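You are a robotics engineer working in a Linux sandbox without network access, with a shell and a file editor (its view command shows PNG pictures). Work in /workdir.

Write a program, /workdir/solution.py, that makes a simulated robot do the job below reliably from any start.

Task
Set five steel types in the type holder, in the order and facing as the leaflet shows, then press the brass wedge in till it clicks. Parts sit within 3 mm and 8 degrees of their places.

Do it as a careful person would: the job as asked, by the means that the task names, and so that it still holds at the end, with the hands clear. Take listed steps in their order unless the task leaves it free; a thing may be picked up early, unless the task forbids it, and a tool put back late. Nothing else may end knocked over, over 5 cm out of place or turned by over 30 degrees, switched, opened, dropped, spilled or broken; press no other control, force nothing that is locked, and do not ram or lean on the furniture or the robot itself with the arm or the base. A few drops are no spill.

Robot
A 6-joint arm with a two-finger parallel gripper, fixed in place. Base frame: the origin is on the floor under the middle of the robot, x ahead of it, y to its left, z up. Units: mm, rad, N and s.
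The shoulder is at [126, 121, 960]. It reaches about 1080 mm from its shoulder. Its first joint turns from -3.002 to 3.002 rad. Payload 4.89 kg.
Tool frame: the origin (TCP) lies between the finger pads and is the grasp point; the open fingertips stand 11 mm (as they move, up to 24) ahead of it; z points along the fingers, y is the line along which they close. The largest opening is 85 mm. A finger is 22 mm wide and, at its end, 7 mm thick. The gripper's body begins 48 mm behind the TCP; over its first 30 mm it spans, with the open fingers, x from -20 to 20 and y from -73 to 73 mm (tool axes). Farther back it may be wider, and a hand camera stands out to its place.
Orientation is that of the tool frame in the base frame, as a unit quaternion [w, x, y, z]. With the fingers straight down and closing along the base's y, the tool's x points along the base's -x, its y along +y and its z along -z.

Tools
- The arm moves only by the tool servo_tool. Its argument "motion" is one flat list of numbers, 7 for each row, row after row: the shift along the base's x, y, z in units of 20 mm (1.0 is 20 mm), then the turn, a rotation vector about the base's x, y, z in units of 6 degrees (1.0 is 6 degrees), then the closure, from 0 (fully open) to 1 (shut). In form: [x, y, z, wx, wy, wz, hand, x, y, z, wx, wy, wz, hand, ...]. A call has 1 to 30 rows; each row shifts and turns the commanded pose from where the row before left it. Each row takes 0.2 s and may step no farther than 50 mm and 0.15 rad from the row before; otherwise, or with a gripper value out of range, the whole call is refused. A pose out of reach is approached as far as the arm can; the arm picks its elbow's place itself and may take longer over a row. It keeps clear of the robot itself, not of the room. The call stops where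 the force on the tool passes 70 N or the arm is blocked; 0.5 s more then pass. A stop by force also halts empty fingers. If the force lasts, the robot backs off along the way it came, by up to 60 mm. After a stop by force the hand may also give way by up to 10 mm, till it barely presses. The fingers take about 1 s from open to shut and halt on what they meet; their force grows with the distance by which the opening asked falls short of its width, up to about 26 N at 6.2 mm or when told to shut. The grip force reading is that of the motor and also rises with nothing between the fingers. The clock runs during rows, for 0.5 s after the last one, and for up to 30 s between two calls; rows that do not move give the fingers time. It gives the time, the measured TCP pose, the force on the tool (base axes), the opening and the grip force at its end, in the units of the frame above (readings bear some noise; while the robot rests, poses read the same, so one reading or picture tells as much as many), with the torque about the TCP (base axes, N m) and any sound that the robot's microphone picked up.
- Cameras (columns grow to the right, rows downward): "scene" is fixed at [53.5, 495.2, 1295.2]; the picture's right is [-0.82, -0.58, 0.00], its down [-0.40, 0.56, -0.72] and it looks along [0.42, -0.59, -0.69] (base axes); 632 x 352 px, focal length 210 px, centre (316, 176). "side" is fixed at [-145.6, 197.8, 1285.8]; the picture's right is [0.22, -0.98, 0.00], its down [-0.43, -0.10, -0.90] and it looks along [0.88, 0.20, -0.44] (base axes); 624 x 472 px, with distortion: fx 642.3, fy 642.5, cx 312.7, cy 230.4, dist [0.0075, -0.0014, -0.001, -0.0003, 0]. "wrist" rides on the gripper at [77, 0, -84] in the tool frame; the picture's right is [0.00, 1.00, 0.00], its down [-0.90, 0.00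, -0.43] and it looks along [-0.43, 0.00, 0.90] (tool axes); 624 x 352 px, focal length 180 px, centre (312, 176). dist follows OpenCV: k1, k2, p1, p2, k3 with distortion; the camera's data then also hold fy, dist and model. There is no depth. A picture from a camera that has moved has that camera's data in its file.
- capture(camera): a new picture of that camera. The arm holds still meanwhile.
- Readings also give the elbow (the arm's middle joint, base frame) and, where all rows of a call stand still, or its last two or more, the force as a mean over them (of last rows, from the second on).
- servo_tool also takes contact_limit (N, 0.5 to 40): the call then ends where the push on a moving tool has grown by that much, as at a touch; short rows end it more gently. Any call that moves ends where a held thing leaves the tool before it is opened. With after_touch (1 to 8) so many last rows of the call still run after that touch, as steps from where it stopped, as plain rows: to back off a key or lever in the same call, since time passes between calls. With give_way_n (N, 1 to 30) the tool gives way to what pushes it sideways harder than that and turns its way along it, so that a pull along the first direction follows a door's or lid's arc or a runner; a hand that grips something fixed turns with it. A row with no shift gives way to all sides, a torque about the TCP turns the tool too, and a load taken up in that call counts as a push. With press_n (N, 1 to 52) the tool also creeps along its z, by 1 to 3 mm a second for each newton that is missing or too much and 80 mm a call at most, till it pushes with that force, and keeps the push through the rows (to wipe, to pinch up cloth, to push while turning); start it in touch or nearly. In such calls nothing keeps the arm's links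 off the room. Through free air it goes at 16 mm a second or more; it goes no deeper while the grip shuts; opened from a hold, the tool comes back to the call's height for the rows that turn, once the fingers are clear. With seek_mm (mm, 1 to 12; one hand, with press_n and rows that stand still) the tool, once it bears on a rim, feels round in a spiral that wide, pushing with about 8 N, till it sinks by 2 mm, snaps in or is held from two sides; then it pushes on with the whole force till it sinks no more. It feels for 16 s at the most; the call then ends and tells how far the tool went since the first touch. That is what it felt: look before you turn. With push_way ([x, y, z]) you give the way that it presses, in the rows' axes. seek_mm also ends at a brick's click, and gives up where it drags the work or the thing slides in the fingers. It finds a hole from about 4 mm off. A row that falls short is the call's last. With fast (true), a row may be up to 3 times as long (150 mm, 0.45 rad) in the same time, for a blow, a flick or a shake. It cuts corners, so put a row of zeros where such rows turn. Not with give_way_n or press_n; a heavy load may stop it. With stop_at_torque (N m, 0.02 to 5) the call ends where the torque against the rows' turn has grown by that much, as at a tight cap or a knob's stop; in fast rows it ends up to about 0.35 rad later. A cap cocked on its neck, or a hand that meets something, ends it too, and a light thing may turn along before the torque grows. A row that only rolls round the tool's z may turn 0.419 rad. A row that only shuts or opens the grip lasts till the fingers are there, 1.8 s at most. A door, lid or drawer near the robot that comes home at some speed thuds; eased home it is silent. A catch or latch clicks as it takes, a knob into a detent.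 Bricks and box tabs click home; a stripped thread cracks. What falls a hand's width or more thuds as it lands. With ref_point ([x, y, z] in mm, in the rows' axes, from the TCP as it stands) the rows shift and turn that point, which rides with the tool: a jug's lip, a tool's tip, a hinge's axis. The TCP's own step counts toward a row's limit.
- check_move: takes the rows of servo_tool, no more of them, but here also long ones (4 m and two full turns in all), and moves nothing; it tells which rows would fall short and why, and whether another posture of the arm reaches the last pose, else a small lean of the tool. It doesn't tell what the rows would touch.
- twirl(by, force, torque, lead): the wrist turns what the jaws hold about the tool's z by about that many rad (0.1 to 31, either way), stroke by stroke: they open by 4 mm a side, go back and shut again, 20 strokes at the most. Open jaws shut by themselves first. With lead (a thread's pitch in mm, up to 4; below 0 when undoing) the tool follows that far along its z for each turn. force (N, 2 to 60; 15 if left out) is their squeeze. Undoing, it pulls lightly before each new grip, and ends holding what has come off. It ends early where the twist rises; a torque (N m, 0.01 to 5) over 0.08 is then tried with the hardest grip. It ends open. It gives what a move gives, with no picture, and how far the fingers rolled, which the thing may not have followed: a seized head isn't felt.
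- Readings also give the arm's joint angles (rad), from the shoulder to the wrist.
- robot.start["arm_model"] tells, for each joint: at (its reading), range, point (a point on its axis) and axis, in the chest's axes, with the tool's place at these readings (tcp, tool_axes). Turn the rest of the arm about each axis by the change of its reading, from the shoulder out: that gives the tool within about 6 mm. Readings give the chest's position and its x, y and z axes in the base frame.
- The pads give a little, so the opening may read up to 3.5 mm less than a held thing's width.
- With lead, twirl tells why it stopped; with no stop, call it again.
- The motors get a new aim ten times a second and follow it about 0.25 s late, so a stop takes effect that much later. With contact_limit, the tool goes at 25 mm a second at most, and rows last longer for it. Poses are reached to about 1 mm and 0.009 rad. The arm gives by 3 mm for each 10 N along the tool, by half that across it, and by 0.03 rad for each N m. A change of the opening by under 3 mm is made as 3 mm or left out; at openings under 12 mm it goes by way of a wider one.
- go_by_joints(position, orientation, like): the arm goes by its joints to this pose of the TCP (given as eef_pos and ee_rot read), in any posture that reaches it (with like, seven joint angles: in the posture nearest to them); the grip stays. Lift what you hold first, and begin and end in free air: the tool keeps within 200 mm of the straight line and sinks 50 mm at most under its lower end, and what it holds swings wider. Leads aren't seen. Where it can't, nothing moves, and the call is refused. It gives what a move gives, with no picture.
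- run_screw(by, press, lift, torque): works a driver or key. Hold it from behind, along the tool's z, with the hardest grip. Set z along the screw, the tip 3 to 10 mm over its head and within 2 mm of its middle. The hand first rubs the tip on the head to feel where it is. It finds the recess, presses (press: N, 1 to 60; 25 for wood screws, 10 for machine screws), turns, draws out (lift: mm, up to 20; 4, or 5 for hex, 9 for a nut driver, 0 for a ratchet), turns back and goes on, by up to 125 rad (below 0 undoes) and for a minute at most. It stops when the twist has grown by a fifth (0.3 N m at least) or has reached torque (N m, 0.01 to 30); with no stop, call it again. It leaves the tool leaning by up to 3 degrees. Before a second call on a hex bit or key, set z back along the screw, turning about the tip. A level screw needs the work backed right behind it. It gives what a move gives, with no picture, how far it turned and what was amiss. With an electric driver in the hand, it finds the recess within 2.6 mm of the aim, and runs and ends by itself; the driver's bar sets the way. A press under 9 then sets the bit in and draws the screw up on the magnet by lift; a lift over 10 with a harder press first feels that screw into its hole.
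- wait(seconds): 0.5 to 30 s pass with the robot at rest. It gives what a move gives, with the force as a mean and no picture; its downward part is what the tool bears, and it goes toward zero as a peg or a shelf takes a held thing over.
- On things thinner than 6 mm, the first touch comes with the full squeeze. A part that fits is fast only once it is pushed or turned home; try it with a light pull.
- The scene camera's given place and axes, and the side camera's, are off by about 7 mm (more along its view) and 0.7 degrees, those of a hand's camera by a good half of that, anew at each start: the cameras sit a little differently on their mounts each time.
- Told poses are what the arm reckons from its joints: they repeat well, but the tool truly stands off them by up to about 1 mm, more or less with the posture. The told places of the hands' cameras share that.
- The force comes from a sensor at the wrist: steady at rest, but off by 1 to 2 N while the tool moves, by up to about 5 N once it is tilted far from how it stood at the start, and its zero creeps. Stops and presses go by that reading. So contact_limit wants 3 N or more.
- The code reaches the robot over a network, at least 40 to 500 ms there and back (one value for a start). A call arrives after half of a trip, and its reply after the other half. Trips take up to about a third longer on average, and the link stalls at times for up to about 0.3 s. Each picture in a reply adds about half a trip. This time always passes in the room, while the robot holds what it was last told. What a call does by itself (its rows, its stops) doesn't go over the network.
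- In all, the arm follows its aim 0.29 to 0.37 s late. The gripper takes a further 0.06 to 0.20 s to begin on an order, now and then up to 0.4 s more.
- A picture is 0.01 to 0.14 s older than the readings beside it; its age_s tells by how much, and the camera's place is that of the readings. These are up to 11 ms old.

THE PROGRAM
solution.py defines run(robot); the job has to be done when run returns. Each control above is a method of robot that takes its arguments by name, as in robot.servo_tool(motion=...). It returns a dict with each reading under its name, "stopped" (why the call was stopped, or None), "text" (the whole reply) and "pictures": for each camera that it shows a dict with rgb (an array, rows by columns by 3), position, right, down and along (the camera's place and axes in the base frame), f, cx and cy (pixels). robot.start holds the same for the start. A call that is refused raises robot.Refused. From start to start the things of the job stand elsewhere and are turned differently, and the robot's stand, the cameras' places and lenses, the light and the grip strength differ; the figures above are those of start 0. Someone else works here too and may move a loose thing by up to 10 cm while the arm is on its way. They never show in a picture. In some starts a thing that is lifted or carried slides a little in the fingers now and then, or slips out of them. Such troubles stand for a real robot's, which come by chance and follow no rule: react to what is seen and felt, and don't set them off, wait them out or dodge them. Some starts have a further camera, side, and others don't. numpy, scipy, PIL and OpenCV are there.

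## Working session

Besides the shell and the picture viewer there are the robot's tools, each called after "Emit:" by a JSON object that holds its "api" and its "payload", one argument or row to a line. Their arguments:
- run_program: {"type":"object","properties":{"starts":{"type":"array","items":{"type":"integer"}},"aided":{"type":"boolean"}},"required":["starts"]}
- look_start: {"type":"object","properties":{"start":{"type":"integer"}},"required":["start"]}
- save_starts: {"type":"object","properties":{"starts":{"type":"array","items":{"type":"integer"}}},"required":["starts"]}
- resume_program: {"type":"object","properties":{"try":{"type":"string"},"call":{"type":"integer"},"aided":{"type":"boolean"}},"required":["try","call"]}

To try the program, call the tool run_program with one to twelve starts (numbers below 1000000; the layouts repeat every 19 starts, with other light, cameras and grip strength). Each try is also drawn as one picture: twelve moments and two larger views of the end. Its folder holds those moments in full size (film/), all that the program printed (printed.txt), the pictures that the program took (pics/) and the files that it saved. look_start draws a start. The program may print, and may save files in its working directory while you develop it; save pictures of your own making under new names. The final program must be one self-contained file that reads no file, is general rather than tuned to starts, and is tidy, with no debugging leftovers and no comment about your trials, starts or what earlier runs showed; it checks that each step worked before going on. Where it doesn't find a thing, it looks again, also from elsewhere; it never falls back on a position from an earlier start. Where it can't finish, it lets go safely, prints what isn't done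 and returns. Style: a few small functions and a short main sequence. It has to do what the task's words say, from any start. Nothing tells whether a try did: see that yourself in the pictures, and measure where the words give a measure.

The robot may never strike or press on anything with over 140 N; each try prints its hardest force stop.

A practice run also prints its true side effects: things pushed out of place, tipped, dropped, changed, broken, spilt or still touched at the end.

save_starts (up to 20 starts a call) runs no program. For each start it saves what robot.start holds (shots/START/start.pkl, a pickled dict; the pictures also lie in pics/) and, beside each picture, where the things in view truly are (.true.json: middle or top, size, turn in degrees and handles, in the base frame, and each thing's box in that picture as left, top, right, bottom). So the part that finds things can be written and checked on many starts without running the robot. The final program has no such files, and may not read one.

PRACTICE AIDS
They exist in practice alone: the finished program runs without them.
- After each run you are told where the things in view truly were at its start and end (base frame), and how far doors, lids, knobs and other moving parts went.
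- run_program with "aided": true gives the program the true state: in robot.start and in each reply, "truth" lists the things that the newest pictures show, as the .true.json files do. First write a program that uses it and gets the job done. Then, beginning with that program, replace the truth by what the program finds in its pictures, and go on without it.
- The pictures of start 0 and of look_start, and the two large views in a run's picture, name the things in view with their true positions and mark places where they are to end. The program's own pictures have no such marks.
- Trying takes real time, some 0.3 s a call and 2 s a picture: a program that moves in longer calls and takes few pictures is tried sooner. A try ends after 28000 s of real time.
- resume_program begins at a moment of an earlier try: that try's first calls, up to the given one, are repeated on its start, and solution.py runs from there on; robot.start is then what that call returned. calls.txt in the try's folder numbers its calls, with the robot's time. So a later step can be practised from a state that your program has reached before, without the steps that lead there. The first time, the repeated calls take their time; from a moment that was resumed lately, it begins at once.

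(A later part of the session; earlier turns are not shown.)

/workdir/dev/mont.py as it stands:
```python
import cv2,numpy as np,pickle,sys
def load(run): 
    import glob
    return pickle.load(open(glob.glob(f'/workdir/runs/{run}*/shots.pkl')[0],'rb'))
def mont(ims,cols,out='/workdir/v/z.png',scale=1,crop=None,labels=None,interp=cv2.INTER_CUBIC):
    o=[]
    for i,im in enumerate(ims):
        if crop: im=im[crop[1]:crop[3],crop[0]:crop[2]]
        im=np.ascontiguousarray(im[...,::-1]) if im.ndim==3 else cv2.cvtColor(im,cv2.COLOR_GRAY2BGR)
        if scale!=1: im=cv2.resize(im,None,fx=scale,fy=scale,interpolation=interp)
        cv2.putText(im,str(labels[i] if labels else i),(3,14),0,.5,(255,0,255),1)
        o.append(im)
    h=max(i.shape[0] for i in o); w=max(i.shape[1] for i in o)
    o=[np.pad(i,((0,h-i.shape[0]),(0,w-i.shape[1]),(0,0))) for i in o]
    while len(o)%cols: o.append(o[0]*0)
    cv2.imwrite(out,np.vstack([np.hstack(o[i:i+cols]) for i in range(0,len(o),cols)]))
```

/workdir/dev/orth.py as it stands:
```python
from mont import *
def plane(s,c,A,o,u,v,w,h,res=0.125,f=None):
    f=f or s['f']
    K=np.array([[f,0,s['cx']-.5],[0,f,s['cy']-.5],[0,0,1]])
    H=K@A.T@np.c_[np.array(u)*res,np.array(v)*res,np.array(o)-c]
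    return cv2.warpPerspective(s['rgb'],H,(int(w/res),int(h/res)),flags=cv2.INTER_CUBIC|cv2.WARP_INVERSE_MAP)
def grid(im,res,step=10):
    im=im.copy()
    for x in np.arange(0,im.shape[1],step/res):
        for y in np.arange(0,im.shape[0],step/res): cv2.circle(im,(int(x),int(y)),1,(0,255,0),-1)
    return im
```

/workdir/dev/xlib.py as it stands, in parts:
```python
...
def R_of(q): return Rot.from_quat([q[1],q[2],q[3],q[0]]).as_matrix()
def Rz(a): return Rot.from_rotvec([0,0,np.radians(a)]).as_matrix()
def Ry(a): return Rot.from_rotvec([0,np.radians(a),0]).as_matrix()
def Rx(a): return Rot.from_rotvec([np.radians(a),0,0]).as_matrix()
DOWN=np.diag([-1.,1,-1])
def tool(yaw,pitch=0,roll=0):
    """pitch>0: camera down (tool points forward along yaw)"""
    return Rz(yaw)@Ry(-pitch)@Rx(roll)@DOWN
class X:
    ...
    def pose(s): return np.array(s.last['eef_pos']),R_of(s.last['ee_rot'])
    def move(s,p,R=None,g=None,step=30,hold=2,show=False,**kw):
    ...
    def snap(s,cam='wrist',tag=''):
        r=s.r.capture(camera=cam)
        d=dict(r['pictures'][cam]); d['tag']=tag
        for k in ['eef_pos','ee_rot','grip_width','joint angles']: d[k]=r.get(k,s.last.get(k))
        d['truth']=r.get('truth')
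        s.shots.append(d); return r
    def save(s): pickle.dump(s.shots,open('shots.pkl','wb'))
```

View /workdir/v/z.png

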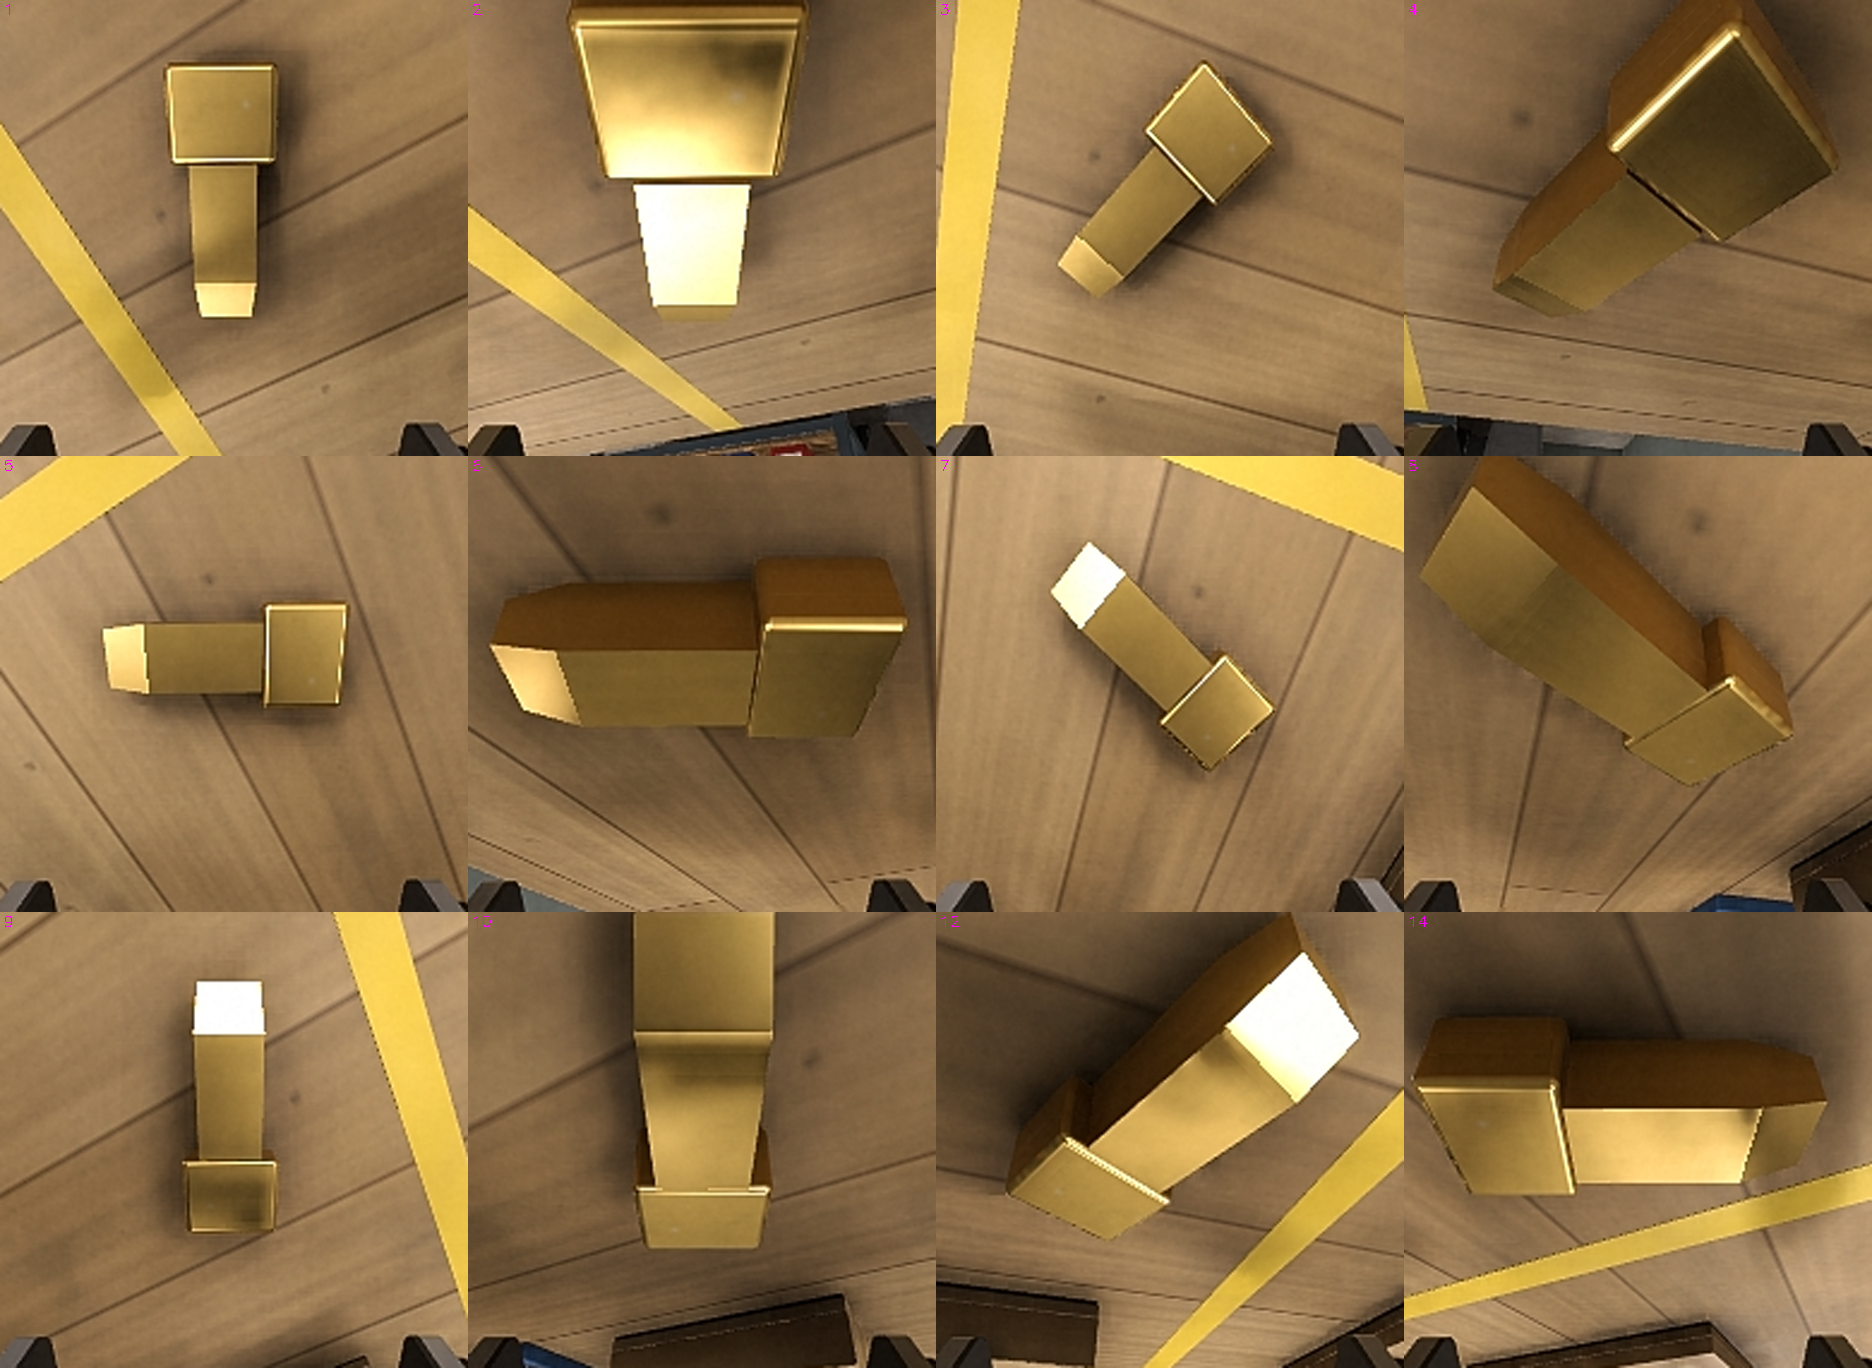

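View /workdir/v/z2.png

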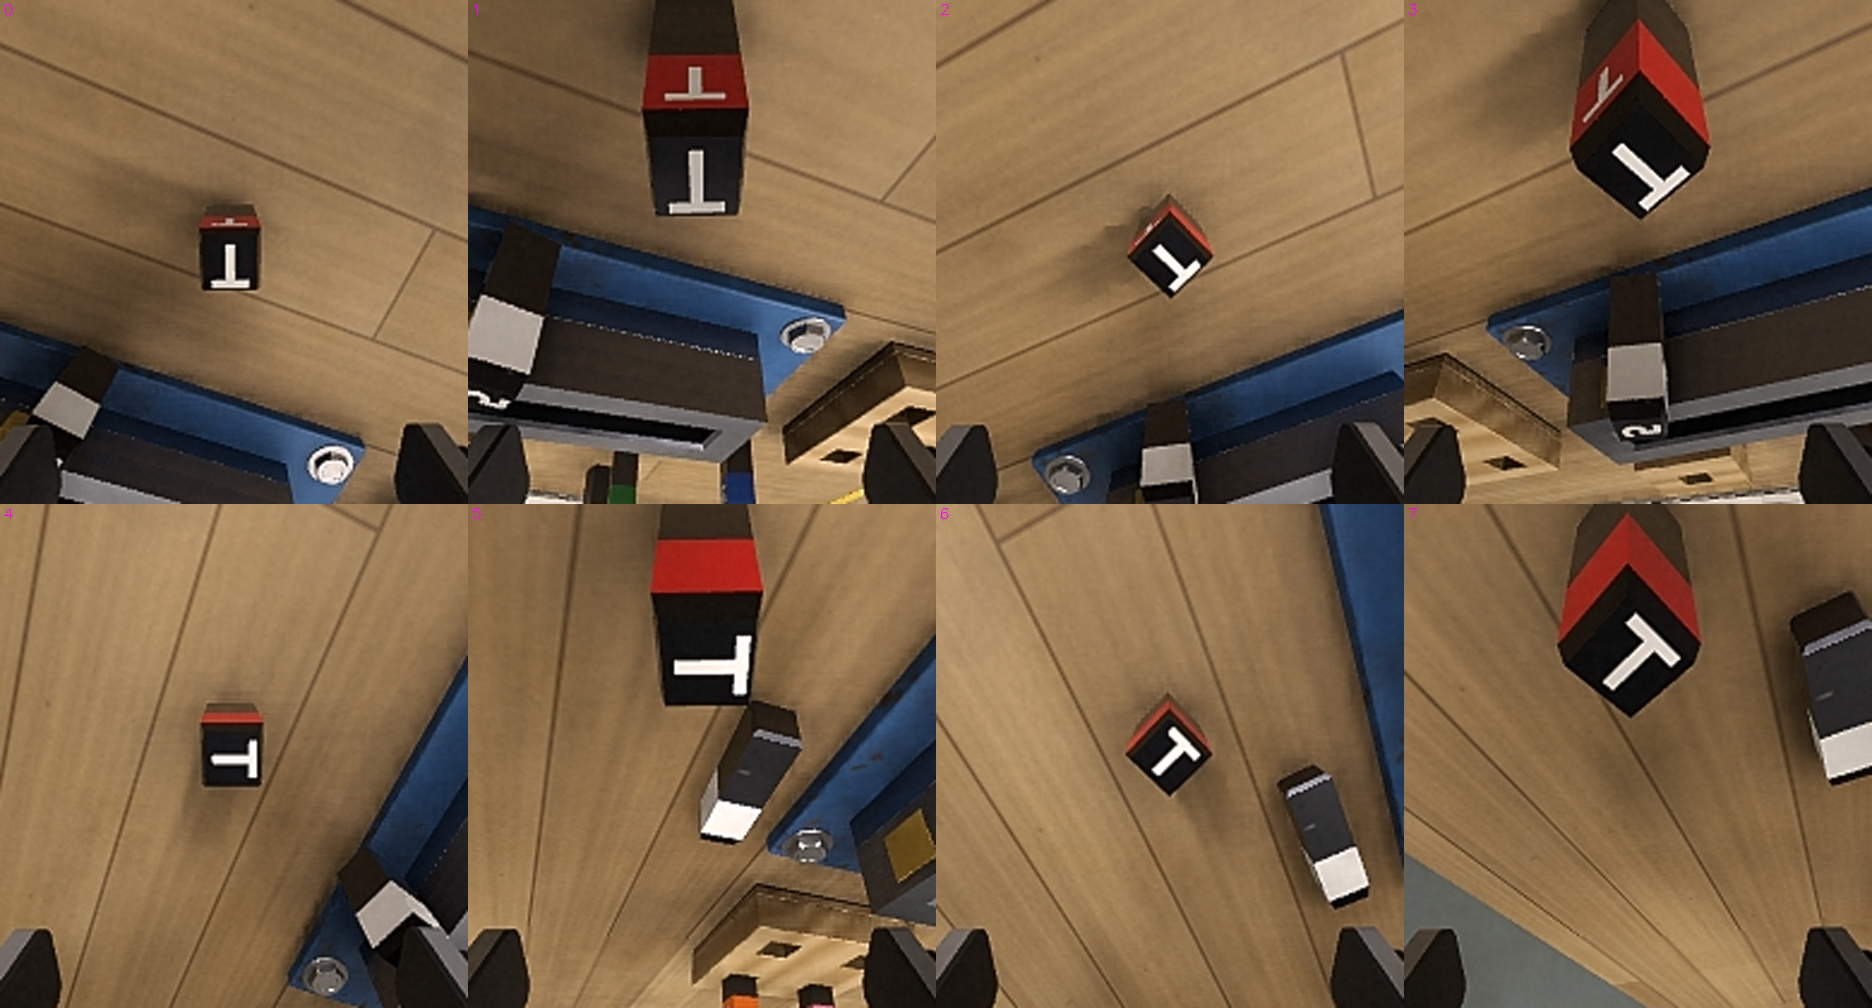

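View /workdir/v/z3.png

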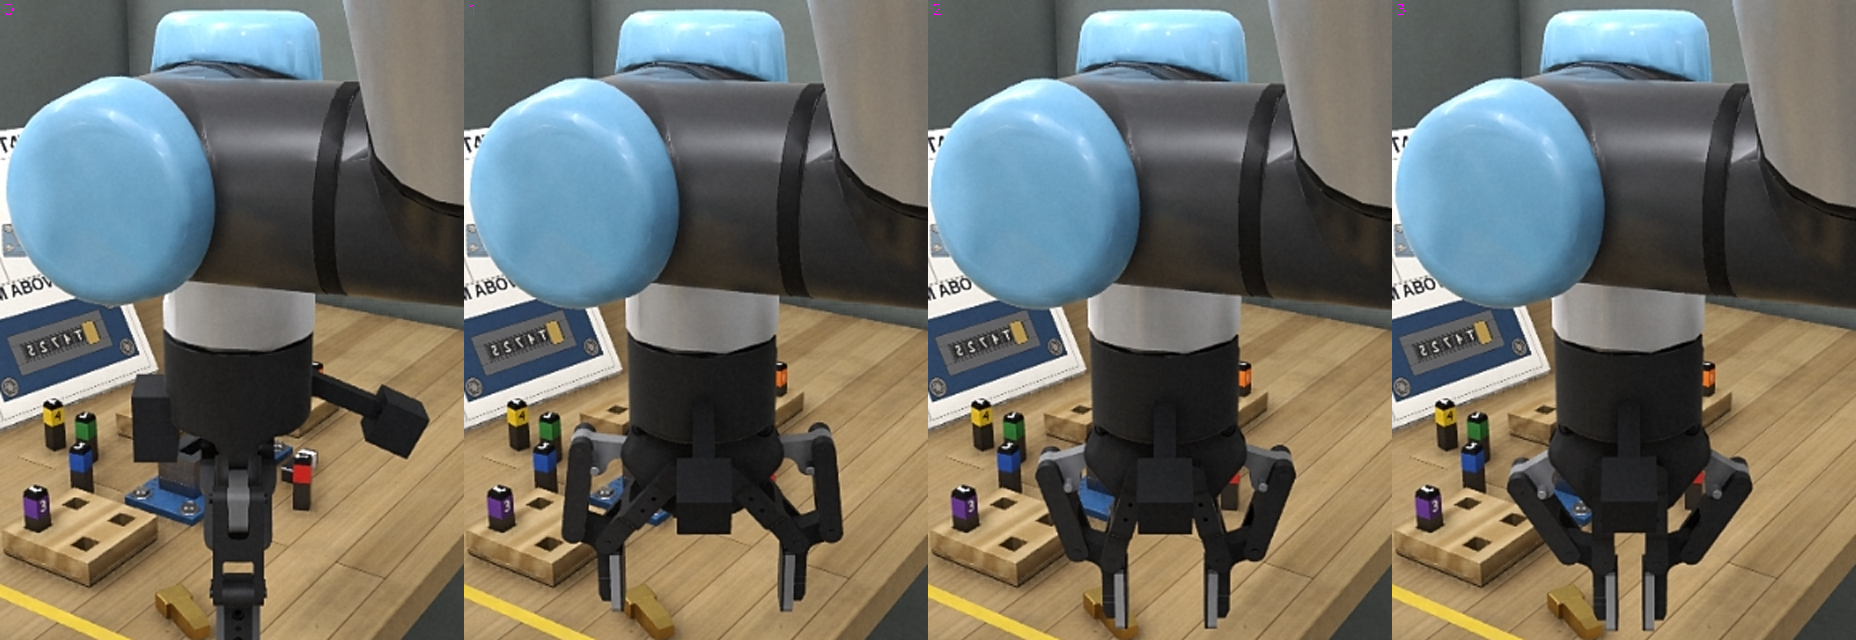

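```bash
cd /workdir/dev; python3 ba.py 005 27 | head -2; cat > /tmp/k.py <<'E'
import sys; sys.path.insert(0,'/workdir/dev')
from orth import *
from xlib import *
def fk(q):
    q=np.degrees(q)
    A=Rz(q[0]); p=np.array([60,0,960.])+A@[0,138,0]
    A=A@Ry(q[1]); p=p+A@[0,-131,425]
    A=A@Ry(q[3]); p=p+A@[0,127,392]
    A=A@Ry(-q[4]); p=p+A@[100,0,0]
    A=A@Rx(90-q[5]); p=p+A@[0,0,-242.1]
    return p,A@Rz(-q[6])@DOWN
for r in ['003','005']:
  E=[]
  for s in load(r):
    p,R=fk(s['joint angles']); E.append([*(p-s['eef_pos']),*np.degrees(Rot.from_matrix(R@R_of(s['ee_rot']).T).as_rotvec())])
  print(np.mean(E,0).round(2),np.abs(E).max(0).round(2))
# told camera in tool frame
for r in ['003','005']:
  E=[]
  for s in load(r):
    if s['f']>200: continue
    R=R_of(s['ee_rot']); E.append([*(R.T@(s['position']-s['eef_pos'])),*(R.T@s['along']),*(R.T@s['right'])])
  print(np.mean(E,0).round(4),np.std(E,0).round(4))
S=load('005');c,a,p=pickle.load(open('/workdir/dev/cal_005.pkl','rb')); f=S[0]['f']+p[6]
u=Rz(-117)@[1,0,0]; v=Rz(-117)@[0,1,0]; o=np.array([588,346,747.]); Z=np.array([0,0,1.])
ims=[grid(plane(S[i],c[i],a[i],o-30*u+15*v+7*Z,u,-v,60,30,.1,f),.1,5) for i in [1,5,9]]
ims+=[grid(plane(S[i],c[i],a[i],o-30*u+k*v+15*Z,u,-Z,60,30,.1,f),.1,5) for i,k in [(6,-7),(6,-11),(14,7)]]
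u=Rz(21)@[1,0,0]; v=Rz(21)@[0,1,0]; o=np.array([777,359,764.])
ims+=[grid(plane(S[i],c[i],a[i],o-k*7+30*Z+15*w,-Z,-w,60,30,.1,f),.1,5) for i,k,w in [(16,v,u),(20,u,v),(18,v,u)]]
ims+=[grid(plane(S[i],c[i],a[i],o+24*Z-30*u+15*v,u,-v,60,30,.1,f),.1,5) for i in [16,20,15]]
mont(ims,3)
E
python3 /tmp/k.py
```

```text
780 [ 0.543  3.047 11.713  0.278  0.337  0.233 -0.203  0.013] 0.2796936514399938
[ 0.595  2.604 11.802  0.136  0.367  0.189 -0.289  0.074] 0.16840351189432248
[-0.15  0.15 -0.14 -0.01 -0.    0.  ] [0.87 0.89 1.2  0.15 0.13 0.17]
[ 0.1   0.07 -0.16 -0.01  0.   -0.01] [1.02 0.73 1.38 0.11 0.16 0.13]
[ 7.67577e+01  3.31100e-01 -8.42707e+01 -4.30200e-01  3.00000e-04
  9.02700e-01  8.00000e-04  1.00000e+00  0.00000e+00] [9.494e-01 5.571e-01 1.838e-01 5.000e-04 1.000e-03 3.000e-04 8.000e-04
 0.000e+00 1.000e-03]
[ 7.73100e+01  2.33800e-01 -8.44365e+01 -4.30500e-01 -2.00000e-04
  9.02600e-01 -7.00000e-04  1.00000e+00 -1.00000e-04] [6.849e-01 8.706e-01 3.198e-01 8.000e-04 9.000e-04 4.000e-04 1.000e-03
 0.000e+00 8.000e-04]
```

View /workdir/v/z.png

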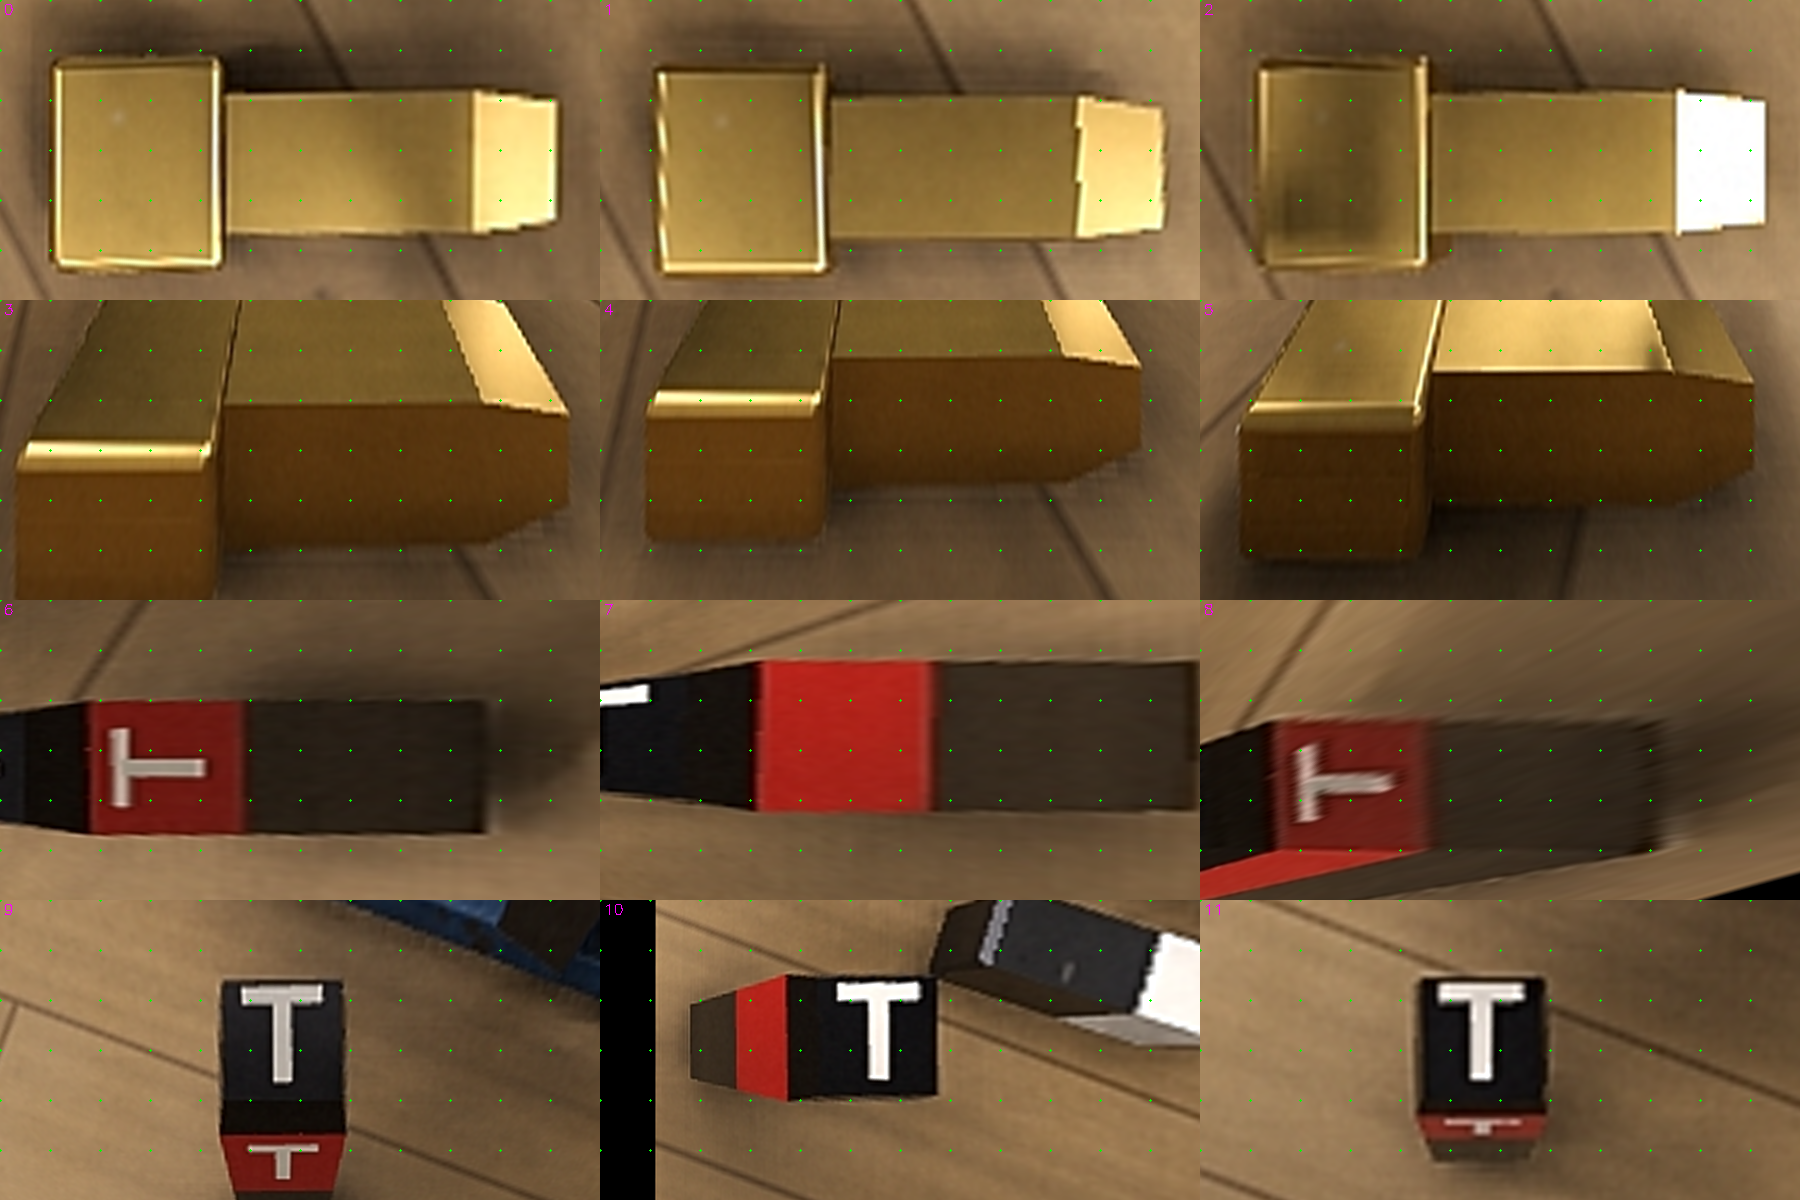

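```bash
cd /workdir/dev; cat > /tmp/k2.py <<'E'
import sys; sys.path.insert(0,'/workdir/dev')
from orth import *
from xlib import *
np.set_printoptions(suppress=True,linewidth=200)
M=np.array([[0,1,0],[-.9026,0,-.4304],[-.4304,0,.9026]]).T
for r in ['003','005']:
  A=[];b=[]
  for s in load(r):
    if s['f']>200: continue
    R=np.array([s['right'],s['down'],s['along']]).T@M.T
    d=s['position']-s['eef_pos']
    A.append(np.c_[R,np.eye(3)]); b.append(d)
    if r=='003': print(np.round(s['eef_pos']),(d-R@[76.8,0,-84.4]).round(2),np.degrees(Rot.from_matrix(R@R_of(s['ee_rot']).T).as_rotvec()).round(2))
  x=np.linalg.lstsq(np.vstack(A),np.hstack(b),rcond=None)[0]; print(x.round(2),(np.vstack(A)@x-np.hstack(b)).reshape(-1,3).std(0))
E
python3 /tmp/k2.py
```

```text
[665. 400. 949.] [ 0.12  1.46 -0.08] [0.02 0.05 0.02]
[666. 441. 900.] [ 0.06  0.76 -0.03] [0.02 0.03 0.02]
[665. 440. 901.] [-0.19  1.14 -0.18] [-0.04  0.    0.  ]
[665. 440. 900.] [ 0.19  1.09 -0.22] [-0.02  0.04  0.11]
[665. 440. 900.] [ 0.34  1.1  -0.04] [ 0.03 -0.02 -0.05]
[666. 450. 840.] [ 0.14  1.15 -0.  ] [-0.06  0.04  0.09]
[665. 450. 840.] [ 0.23  0.89 -0.29] [0.05 0.01 0.04]
[665. 450. 840.] [-0.11  0.99 -0.11] [-0.05  0.01  0.09]
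[665. 450. 840.] [ 0.12  1.2  -0.11] [-0.    0.04  0.11]
[665. 450. 840.] [-0.15  1.01  0.06] [-0.04  0.    0.07]
[695. 510. 830.] [ 0.01  1.05 -0.45] [ 0.04 -0.01 -0.01]
[695. 510. 830.] [ 0.05  1.08 -0.33] [-0.01 -0.05  0.06]
[694. 510. 830.] [ 0.08  0.97 -0.16] [ 0.12 -0.05  0.08]
[696. 510. 830.] [ 0.1   1.38 -0.16] [-0.03  0.06  0.08]
[694. 510. 830.] [0.14 1.17 0.21] [-0.05 -0.03 -0.  ]
[620. 520. 900.] [-0.08  1.27 -0.05] [0.03 0.02 0.05]
[720. 520. 900.] [ 0.03  1.14 -0.11] [0.03 0.04 0.  ]
[709. 336. 820.] [ 0.13  1.44 -0.04] [-0.03 -0.09  0.15]
[709. 336. 820.] [ 0.07  1.2  -0.15] [0.01 0.11 0.07]
[709. 336. 820.] [-0.01  1.24 -0.15] [-0.02  0.01  0.07]
[709. 336. 820.] [ 0.14  1.29 -0.22] [-0.03  0.05 -0.02]
[709. 336. 820.] [-0.05  1.19  0.  ] [0.02 0.09 0.02]
[709. 336. 859.] [ 0.05  1.14 -0.05] [-0.02  0.11  0.03]
[709. 335. 860.] [ 0.13  1.36 -0.15] [ 0.04 -0.03  0.04]
[709. 336. 860.] [ 0.12  0.97 -0.06] [ 0.05 -0.04  0.03]
[709. 336. 860.] [ 0.19  1.25 -0.07] [0.02 0.03 0.02]
[709. 335. 860.] [ 0.18  1.3  -0.1 ] [0.02 0.1  0.05]
[ 76.82  -0.02 -84.19   0.08   1.16   0.1 ] [0.11412783 0.16064587 0.12503362]
[ 76.81  -0.06 -84.6   -1.16  -0.31  -0.28] [0.16540209 0.12321254 0.16213138]
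```

```bash
cd /workdir/dev; cat > x3.py <<'E'
def closure(w): return float(np.clip((85.3-w)/85.6,0,1))
def run(robot):
    x=X(robot)
    def raw(rows,**kw):
        x.last=robot.servo_tool(motion=[float(v) for r in rows for v in r],**kw); l=x.last
        print('  raw',l['eef_pos'],l['ee_rot'],l['contact_force'],l.get('mean force'),l['wrist_torque'],l['grip_width'],l['gripper_force'],l['time'],l['stopped'],{k:v for k,v in l.items() if k not in ('eef_pos','ee_rot','contact_force','mean force','wrist_torque','grip_width','gripper_force','time','stopped','text','truth','pictures','joint angles','elbow','chest position','chest axes') and 'joints' not in k})
    H=np.array([630,503.,740])
    x.move([560,400,900],tool(0))
    raw([[0,0,0,0,0,0,0]]); raw([[0,0,0,0,0,0,0]])
    for i in range(7): raw([[0,.3/20,0,0,0,0,0]])
    for i in range(4): raw([[0,0,0,0,0,.2/6,0]])
    for i in range(3): raw([[0,.5,0,0,0,0,0]])
    parts=[('white',694,396,-52),('blue',511,598,-102),('green',602,583,64),('yellow',740,625,39),('red',523,354,134)]
    for i,(n,px,py,yaw) in enumerate(parts):
        flip=0 if -100<yaw<100 else 180
        u=Rz(yaw)@[1,0,0]
        P=np.array([px,py,788-16+24.4])+4.5*u
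        x.move([*x.pose()[0][:2],880]); x.move([P[0],P[1],880],tool(yaw-flip*np.sign(yaw)),g=closure(34))
        x.move(P+[0,0,30]); x.move(P,step=10)
        raw([[0,0,0,0,0,0,1]]); x.g=1; raw([[0,0,0,0,0,0,1]]*2); x.snap()
        x.move(P+[0,0,90]); x.snap()
        xs=H[0]-35.5+14*i
        Q=np.array([xs+4.5+4,H[1],782+32+24.4+5])
        x.move([Q[0],Q[1],880],tool(0 if not flip else 180)); x.move(Q); x.snap()
        raw([[0,0,-.25,0,0,0,1]]*9,contact_limit=6)
        raw([[0,0,0,0,0,0,1]]*2)
        raw([[0,0,1.5/20,0,0,0,1]]+[[0,0,0,0,0,0,1]]*2)
        raw([[-1/20,0,0,0,0,0,1]]*8,contact_limit=4)
        raw([[0,0,0,0,0,0,1]]*2)
        x.g=closure(26); raw([[0,0,0,0,0,0,x.g]]); 
        x.move(x.pose()[0]+[0,0,30],step=10); r=x.snap(); print([ (t['name'],t['centre'],t['yaw'],t['tilt']) for t in r['truth'] if n in t['name']])
    x.move([640,367,880],tool(74+180-360,0),g=closure(44)); x.move([640,367,830]); x.snap()
    x.save()
E
cat xlib.py x3.py > ../solution.py
```

```text
(no output)
```

Emit:
{"api": "run_program", "payload": {
  "starts": [16],
  "aided": true
}}

```text
start 16: the program ran to its end; ended at 182 s after 120 calls; force stops 0; side effects: none; picture: runs/006_start16/film.png
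truly, at the start (base frame, mm): white steel type middle [694.0, 396.0, 764.0], turned -52.0 degrees; blue steel type middle [511.0, 598.0, 764.0], turned -102.0 degrees; green steel type middle [602.0, 583.0, 764.0], turned 64.0 degrees; yellow steel type middle [740.0, 625.0, 764.0], turned 39.0 degrees; red steel type middle [523.0, 354.0, 764.0], turned 134.0 degrees; brass wedge middle [640.0, 367.0, 747.0], turned 74.0 degrees; bearing roller middle [279.0, 433.0, 756.0], turned 0.0 degrees; bearing roller middle [321.0, 433.0, 756.0], turned 0.0 degrees; bearing roller middle [279.0, 473.0, 756.0], turned 0.0 degrees; bearing roller middle [321.0, 473.0, 756.0], turned 0.0 degrees; roller block middle [300.0, 473.0, 746.0], turned 0.0 degrees; bearing roller middle [279.0, 513.0, 756.0], turned 0.0 degrees; bearing roller middle [321.0, 513.0, 756.0], turned 0.0 degrees; purple steel type middle [453.0, 547.0, 770.0], turned 0.0 degrees; flanged inner race middle [50.0, 448.0, 758.0], turned 0.0 degrees; black end plate middle [285.0, 593.0, 744.0], turned 180.0 degrees
truly, at the end (base frame, mm): white steel type middle [594.0, 503.0, 784.0], turned 0.0 degrees; blue steel type middle [608.0, 502.0, 784.0], turned 0.0 degrees; green steel type middle [622.0, 503.0, 784.0], turned 0.0 degrees; yellow steel type middle [636.0, 503.0, 784.0], turned 0.0 degrees; red steel type middle [672.0, 569.0, 747.0], turned 115.0 degrees; brass wedge middle [640.0, 367.0, 747.0], turned 74.0 degrees; orange steel type middle [807.0, 499.0, 770.0], turned 0.0 degrees; type block middle [785.0, 523.0, 751.0], turned 0.0 degrees; type block middle [475.0, 523.0, 751.0], turned 0.0 degrees; pink steel type middle [807.0, 547.0, 770.0], turned -90.0 degrees; wedge block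 middle [680.0, 612.0, 752.0], turned -5.0 degrees; purple steel type middle [453.0, 547.0, 770.0], turned 0.0 degrees; bearing roller middle [321.0, 433.0, 756.0], turned 0.0 degrees; bearing roller middle [321.0, 473.0, 756.0], turned 0.0 degrees; bearing roller middle [321.0, 513.0, 756.0], turned 0.0 degrees; roller block middle [300.0, 473.0, 746.0], turned 0.0 degrees
34.5 0.1 t 152.4 None []
move [519.9 357.2 796.4] err [-0.57  0.56 -0.1 ] [0. 0. 0.] F [-0.2, 0.5, 0.1] w 34.5 0.1 t 154.5 None []
  raw [519.3, 357.8, 796.4] [0.001, 0.392, 0.92, 0.002] [-0.2, 0.4, 0.0] [-0.21, 0.48, 0.04] [-0.07, -0.02, -0.01] 13.9 29.2 156.1 None {}
  raw [519.3, 357.7, 796.4] [0.001, 0.392, 0.92, 0.002] [-0.1, 0.4, 0.2] [-0.15, 0.54, 0.07] [-0.07, 0.0, 0.0] 13.9 29.7 157.4 None {}
move [519.9 357.2 886.4] err [-0.37 -0.04  0.3 ] [0. 0. 0.] F [-0.6, -0.3, -0.8] w 13.9 30.2 t 159.8 None []
move [659. 503. 880.] err [-32.4 -36.7   1.2] [ 0.23 -0.23 33.46] F [-0.4, 0.0, -0.8] w 13.9 29.4 t 163.8 None []
move [659.  503.  843.4] err [ 0.5 -2.7  0.1] [0.51 0.27 0.98] F [-0.2, 0.1, -0.6] w 13.9 29.1 t 165.9 None []
  raw [659.9, 500.5, 839.3] [-0.007, 0.955, 0.296, 0.001] [0.6, 0.5, -0.2] None [-0.05, 0.08, -0.01] 13.9 30.2 167.6 stopped in row 3: the force on the tool changed by as much as was asked; the commanded pose now lies on the row's line, as far along as the tool got {'stopped in row 3': "the force on the tool changed by as much as was asked; the commanded pose now lies on the row's line, as far along as the tool got"}
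  raw [659.9, 500.5, 839.3] [-0.007, 0.955, 0.296, 0.001] [0.6, 0.2, -0.4] [0.69, 0.46, -0.11] [-0.03, 0.09, -0.01] 13.9 30.0 168.8 None {}
  raw [659.5, 500.4, 840.8] [-0.007, 0.955, 0.296, 0.001] [0.1, 0.2, -0.6] [0.22, 0.2, -0.71] [-0.02, 0.03, -0.01] 13.9 30.2 170.3 None {}
  raw [657.3, 500.6, 840.3] [-0.006, 0.955, 0.296, 0.003] [1.3, -0.1, -0.5] None [0.02, -0.06, -0.01] 13.9 29.6 172.4 stopped in row 7: the force on the tool changed by as much as was asked; the commanded pose now lies on the row's line, as far along as the tool got {'stopped in row 7': "the force on the tool changed by as much as was asked; the commanded pose now lies on the row's line, as far along as the tool got"}
  raw [657.3, 500.5, 840.3] [-0.006, 0.955, 0.296, 0.003] [1.4, 0.1, -0.5] [1.41, 0.19, -0.62] [0.02, -0.05, -0.02] 13.9 29.7 173.8 None {}
  raw [657.3, 500.5, 840.3] [-0.006, 0.955, 0.296, 0.003] [0.1, 0.4, 0.1] [0.19, 0.23, -0.11] [-0.03, 0.05, -0.01] 26.4 0.3 175.3 None {}
move [657.3 500.5 870.3] err [-0.3 -0.3 -0.1] [0. 0. 0.] F [-0.1, 0.5, 0.2] w 26.4 0.0 t 177.2 None []
[('red steel type', [672.0, 569.0, 747.0], 115.0, 90)]
move [640 367 880] err [-0.1  0.2  0.4] [-0.3   0.21 -0.01] F [-0.1, 0.4, 0.0] w 44.4 0.1 t 180.0 None []
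move [640 367 830] err [ 0.3  0.  -0.1] [0. 0. 0.] F [-0.1, 0.2, 0.8] w 44.4 0.1 t 181.7 None []
```

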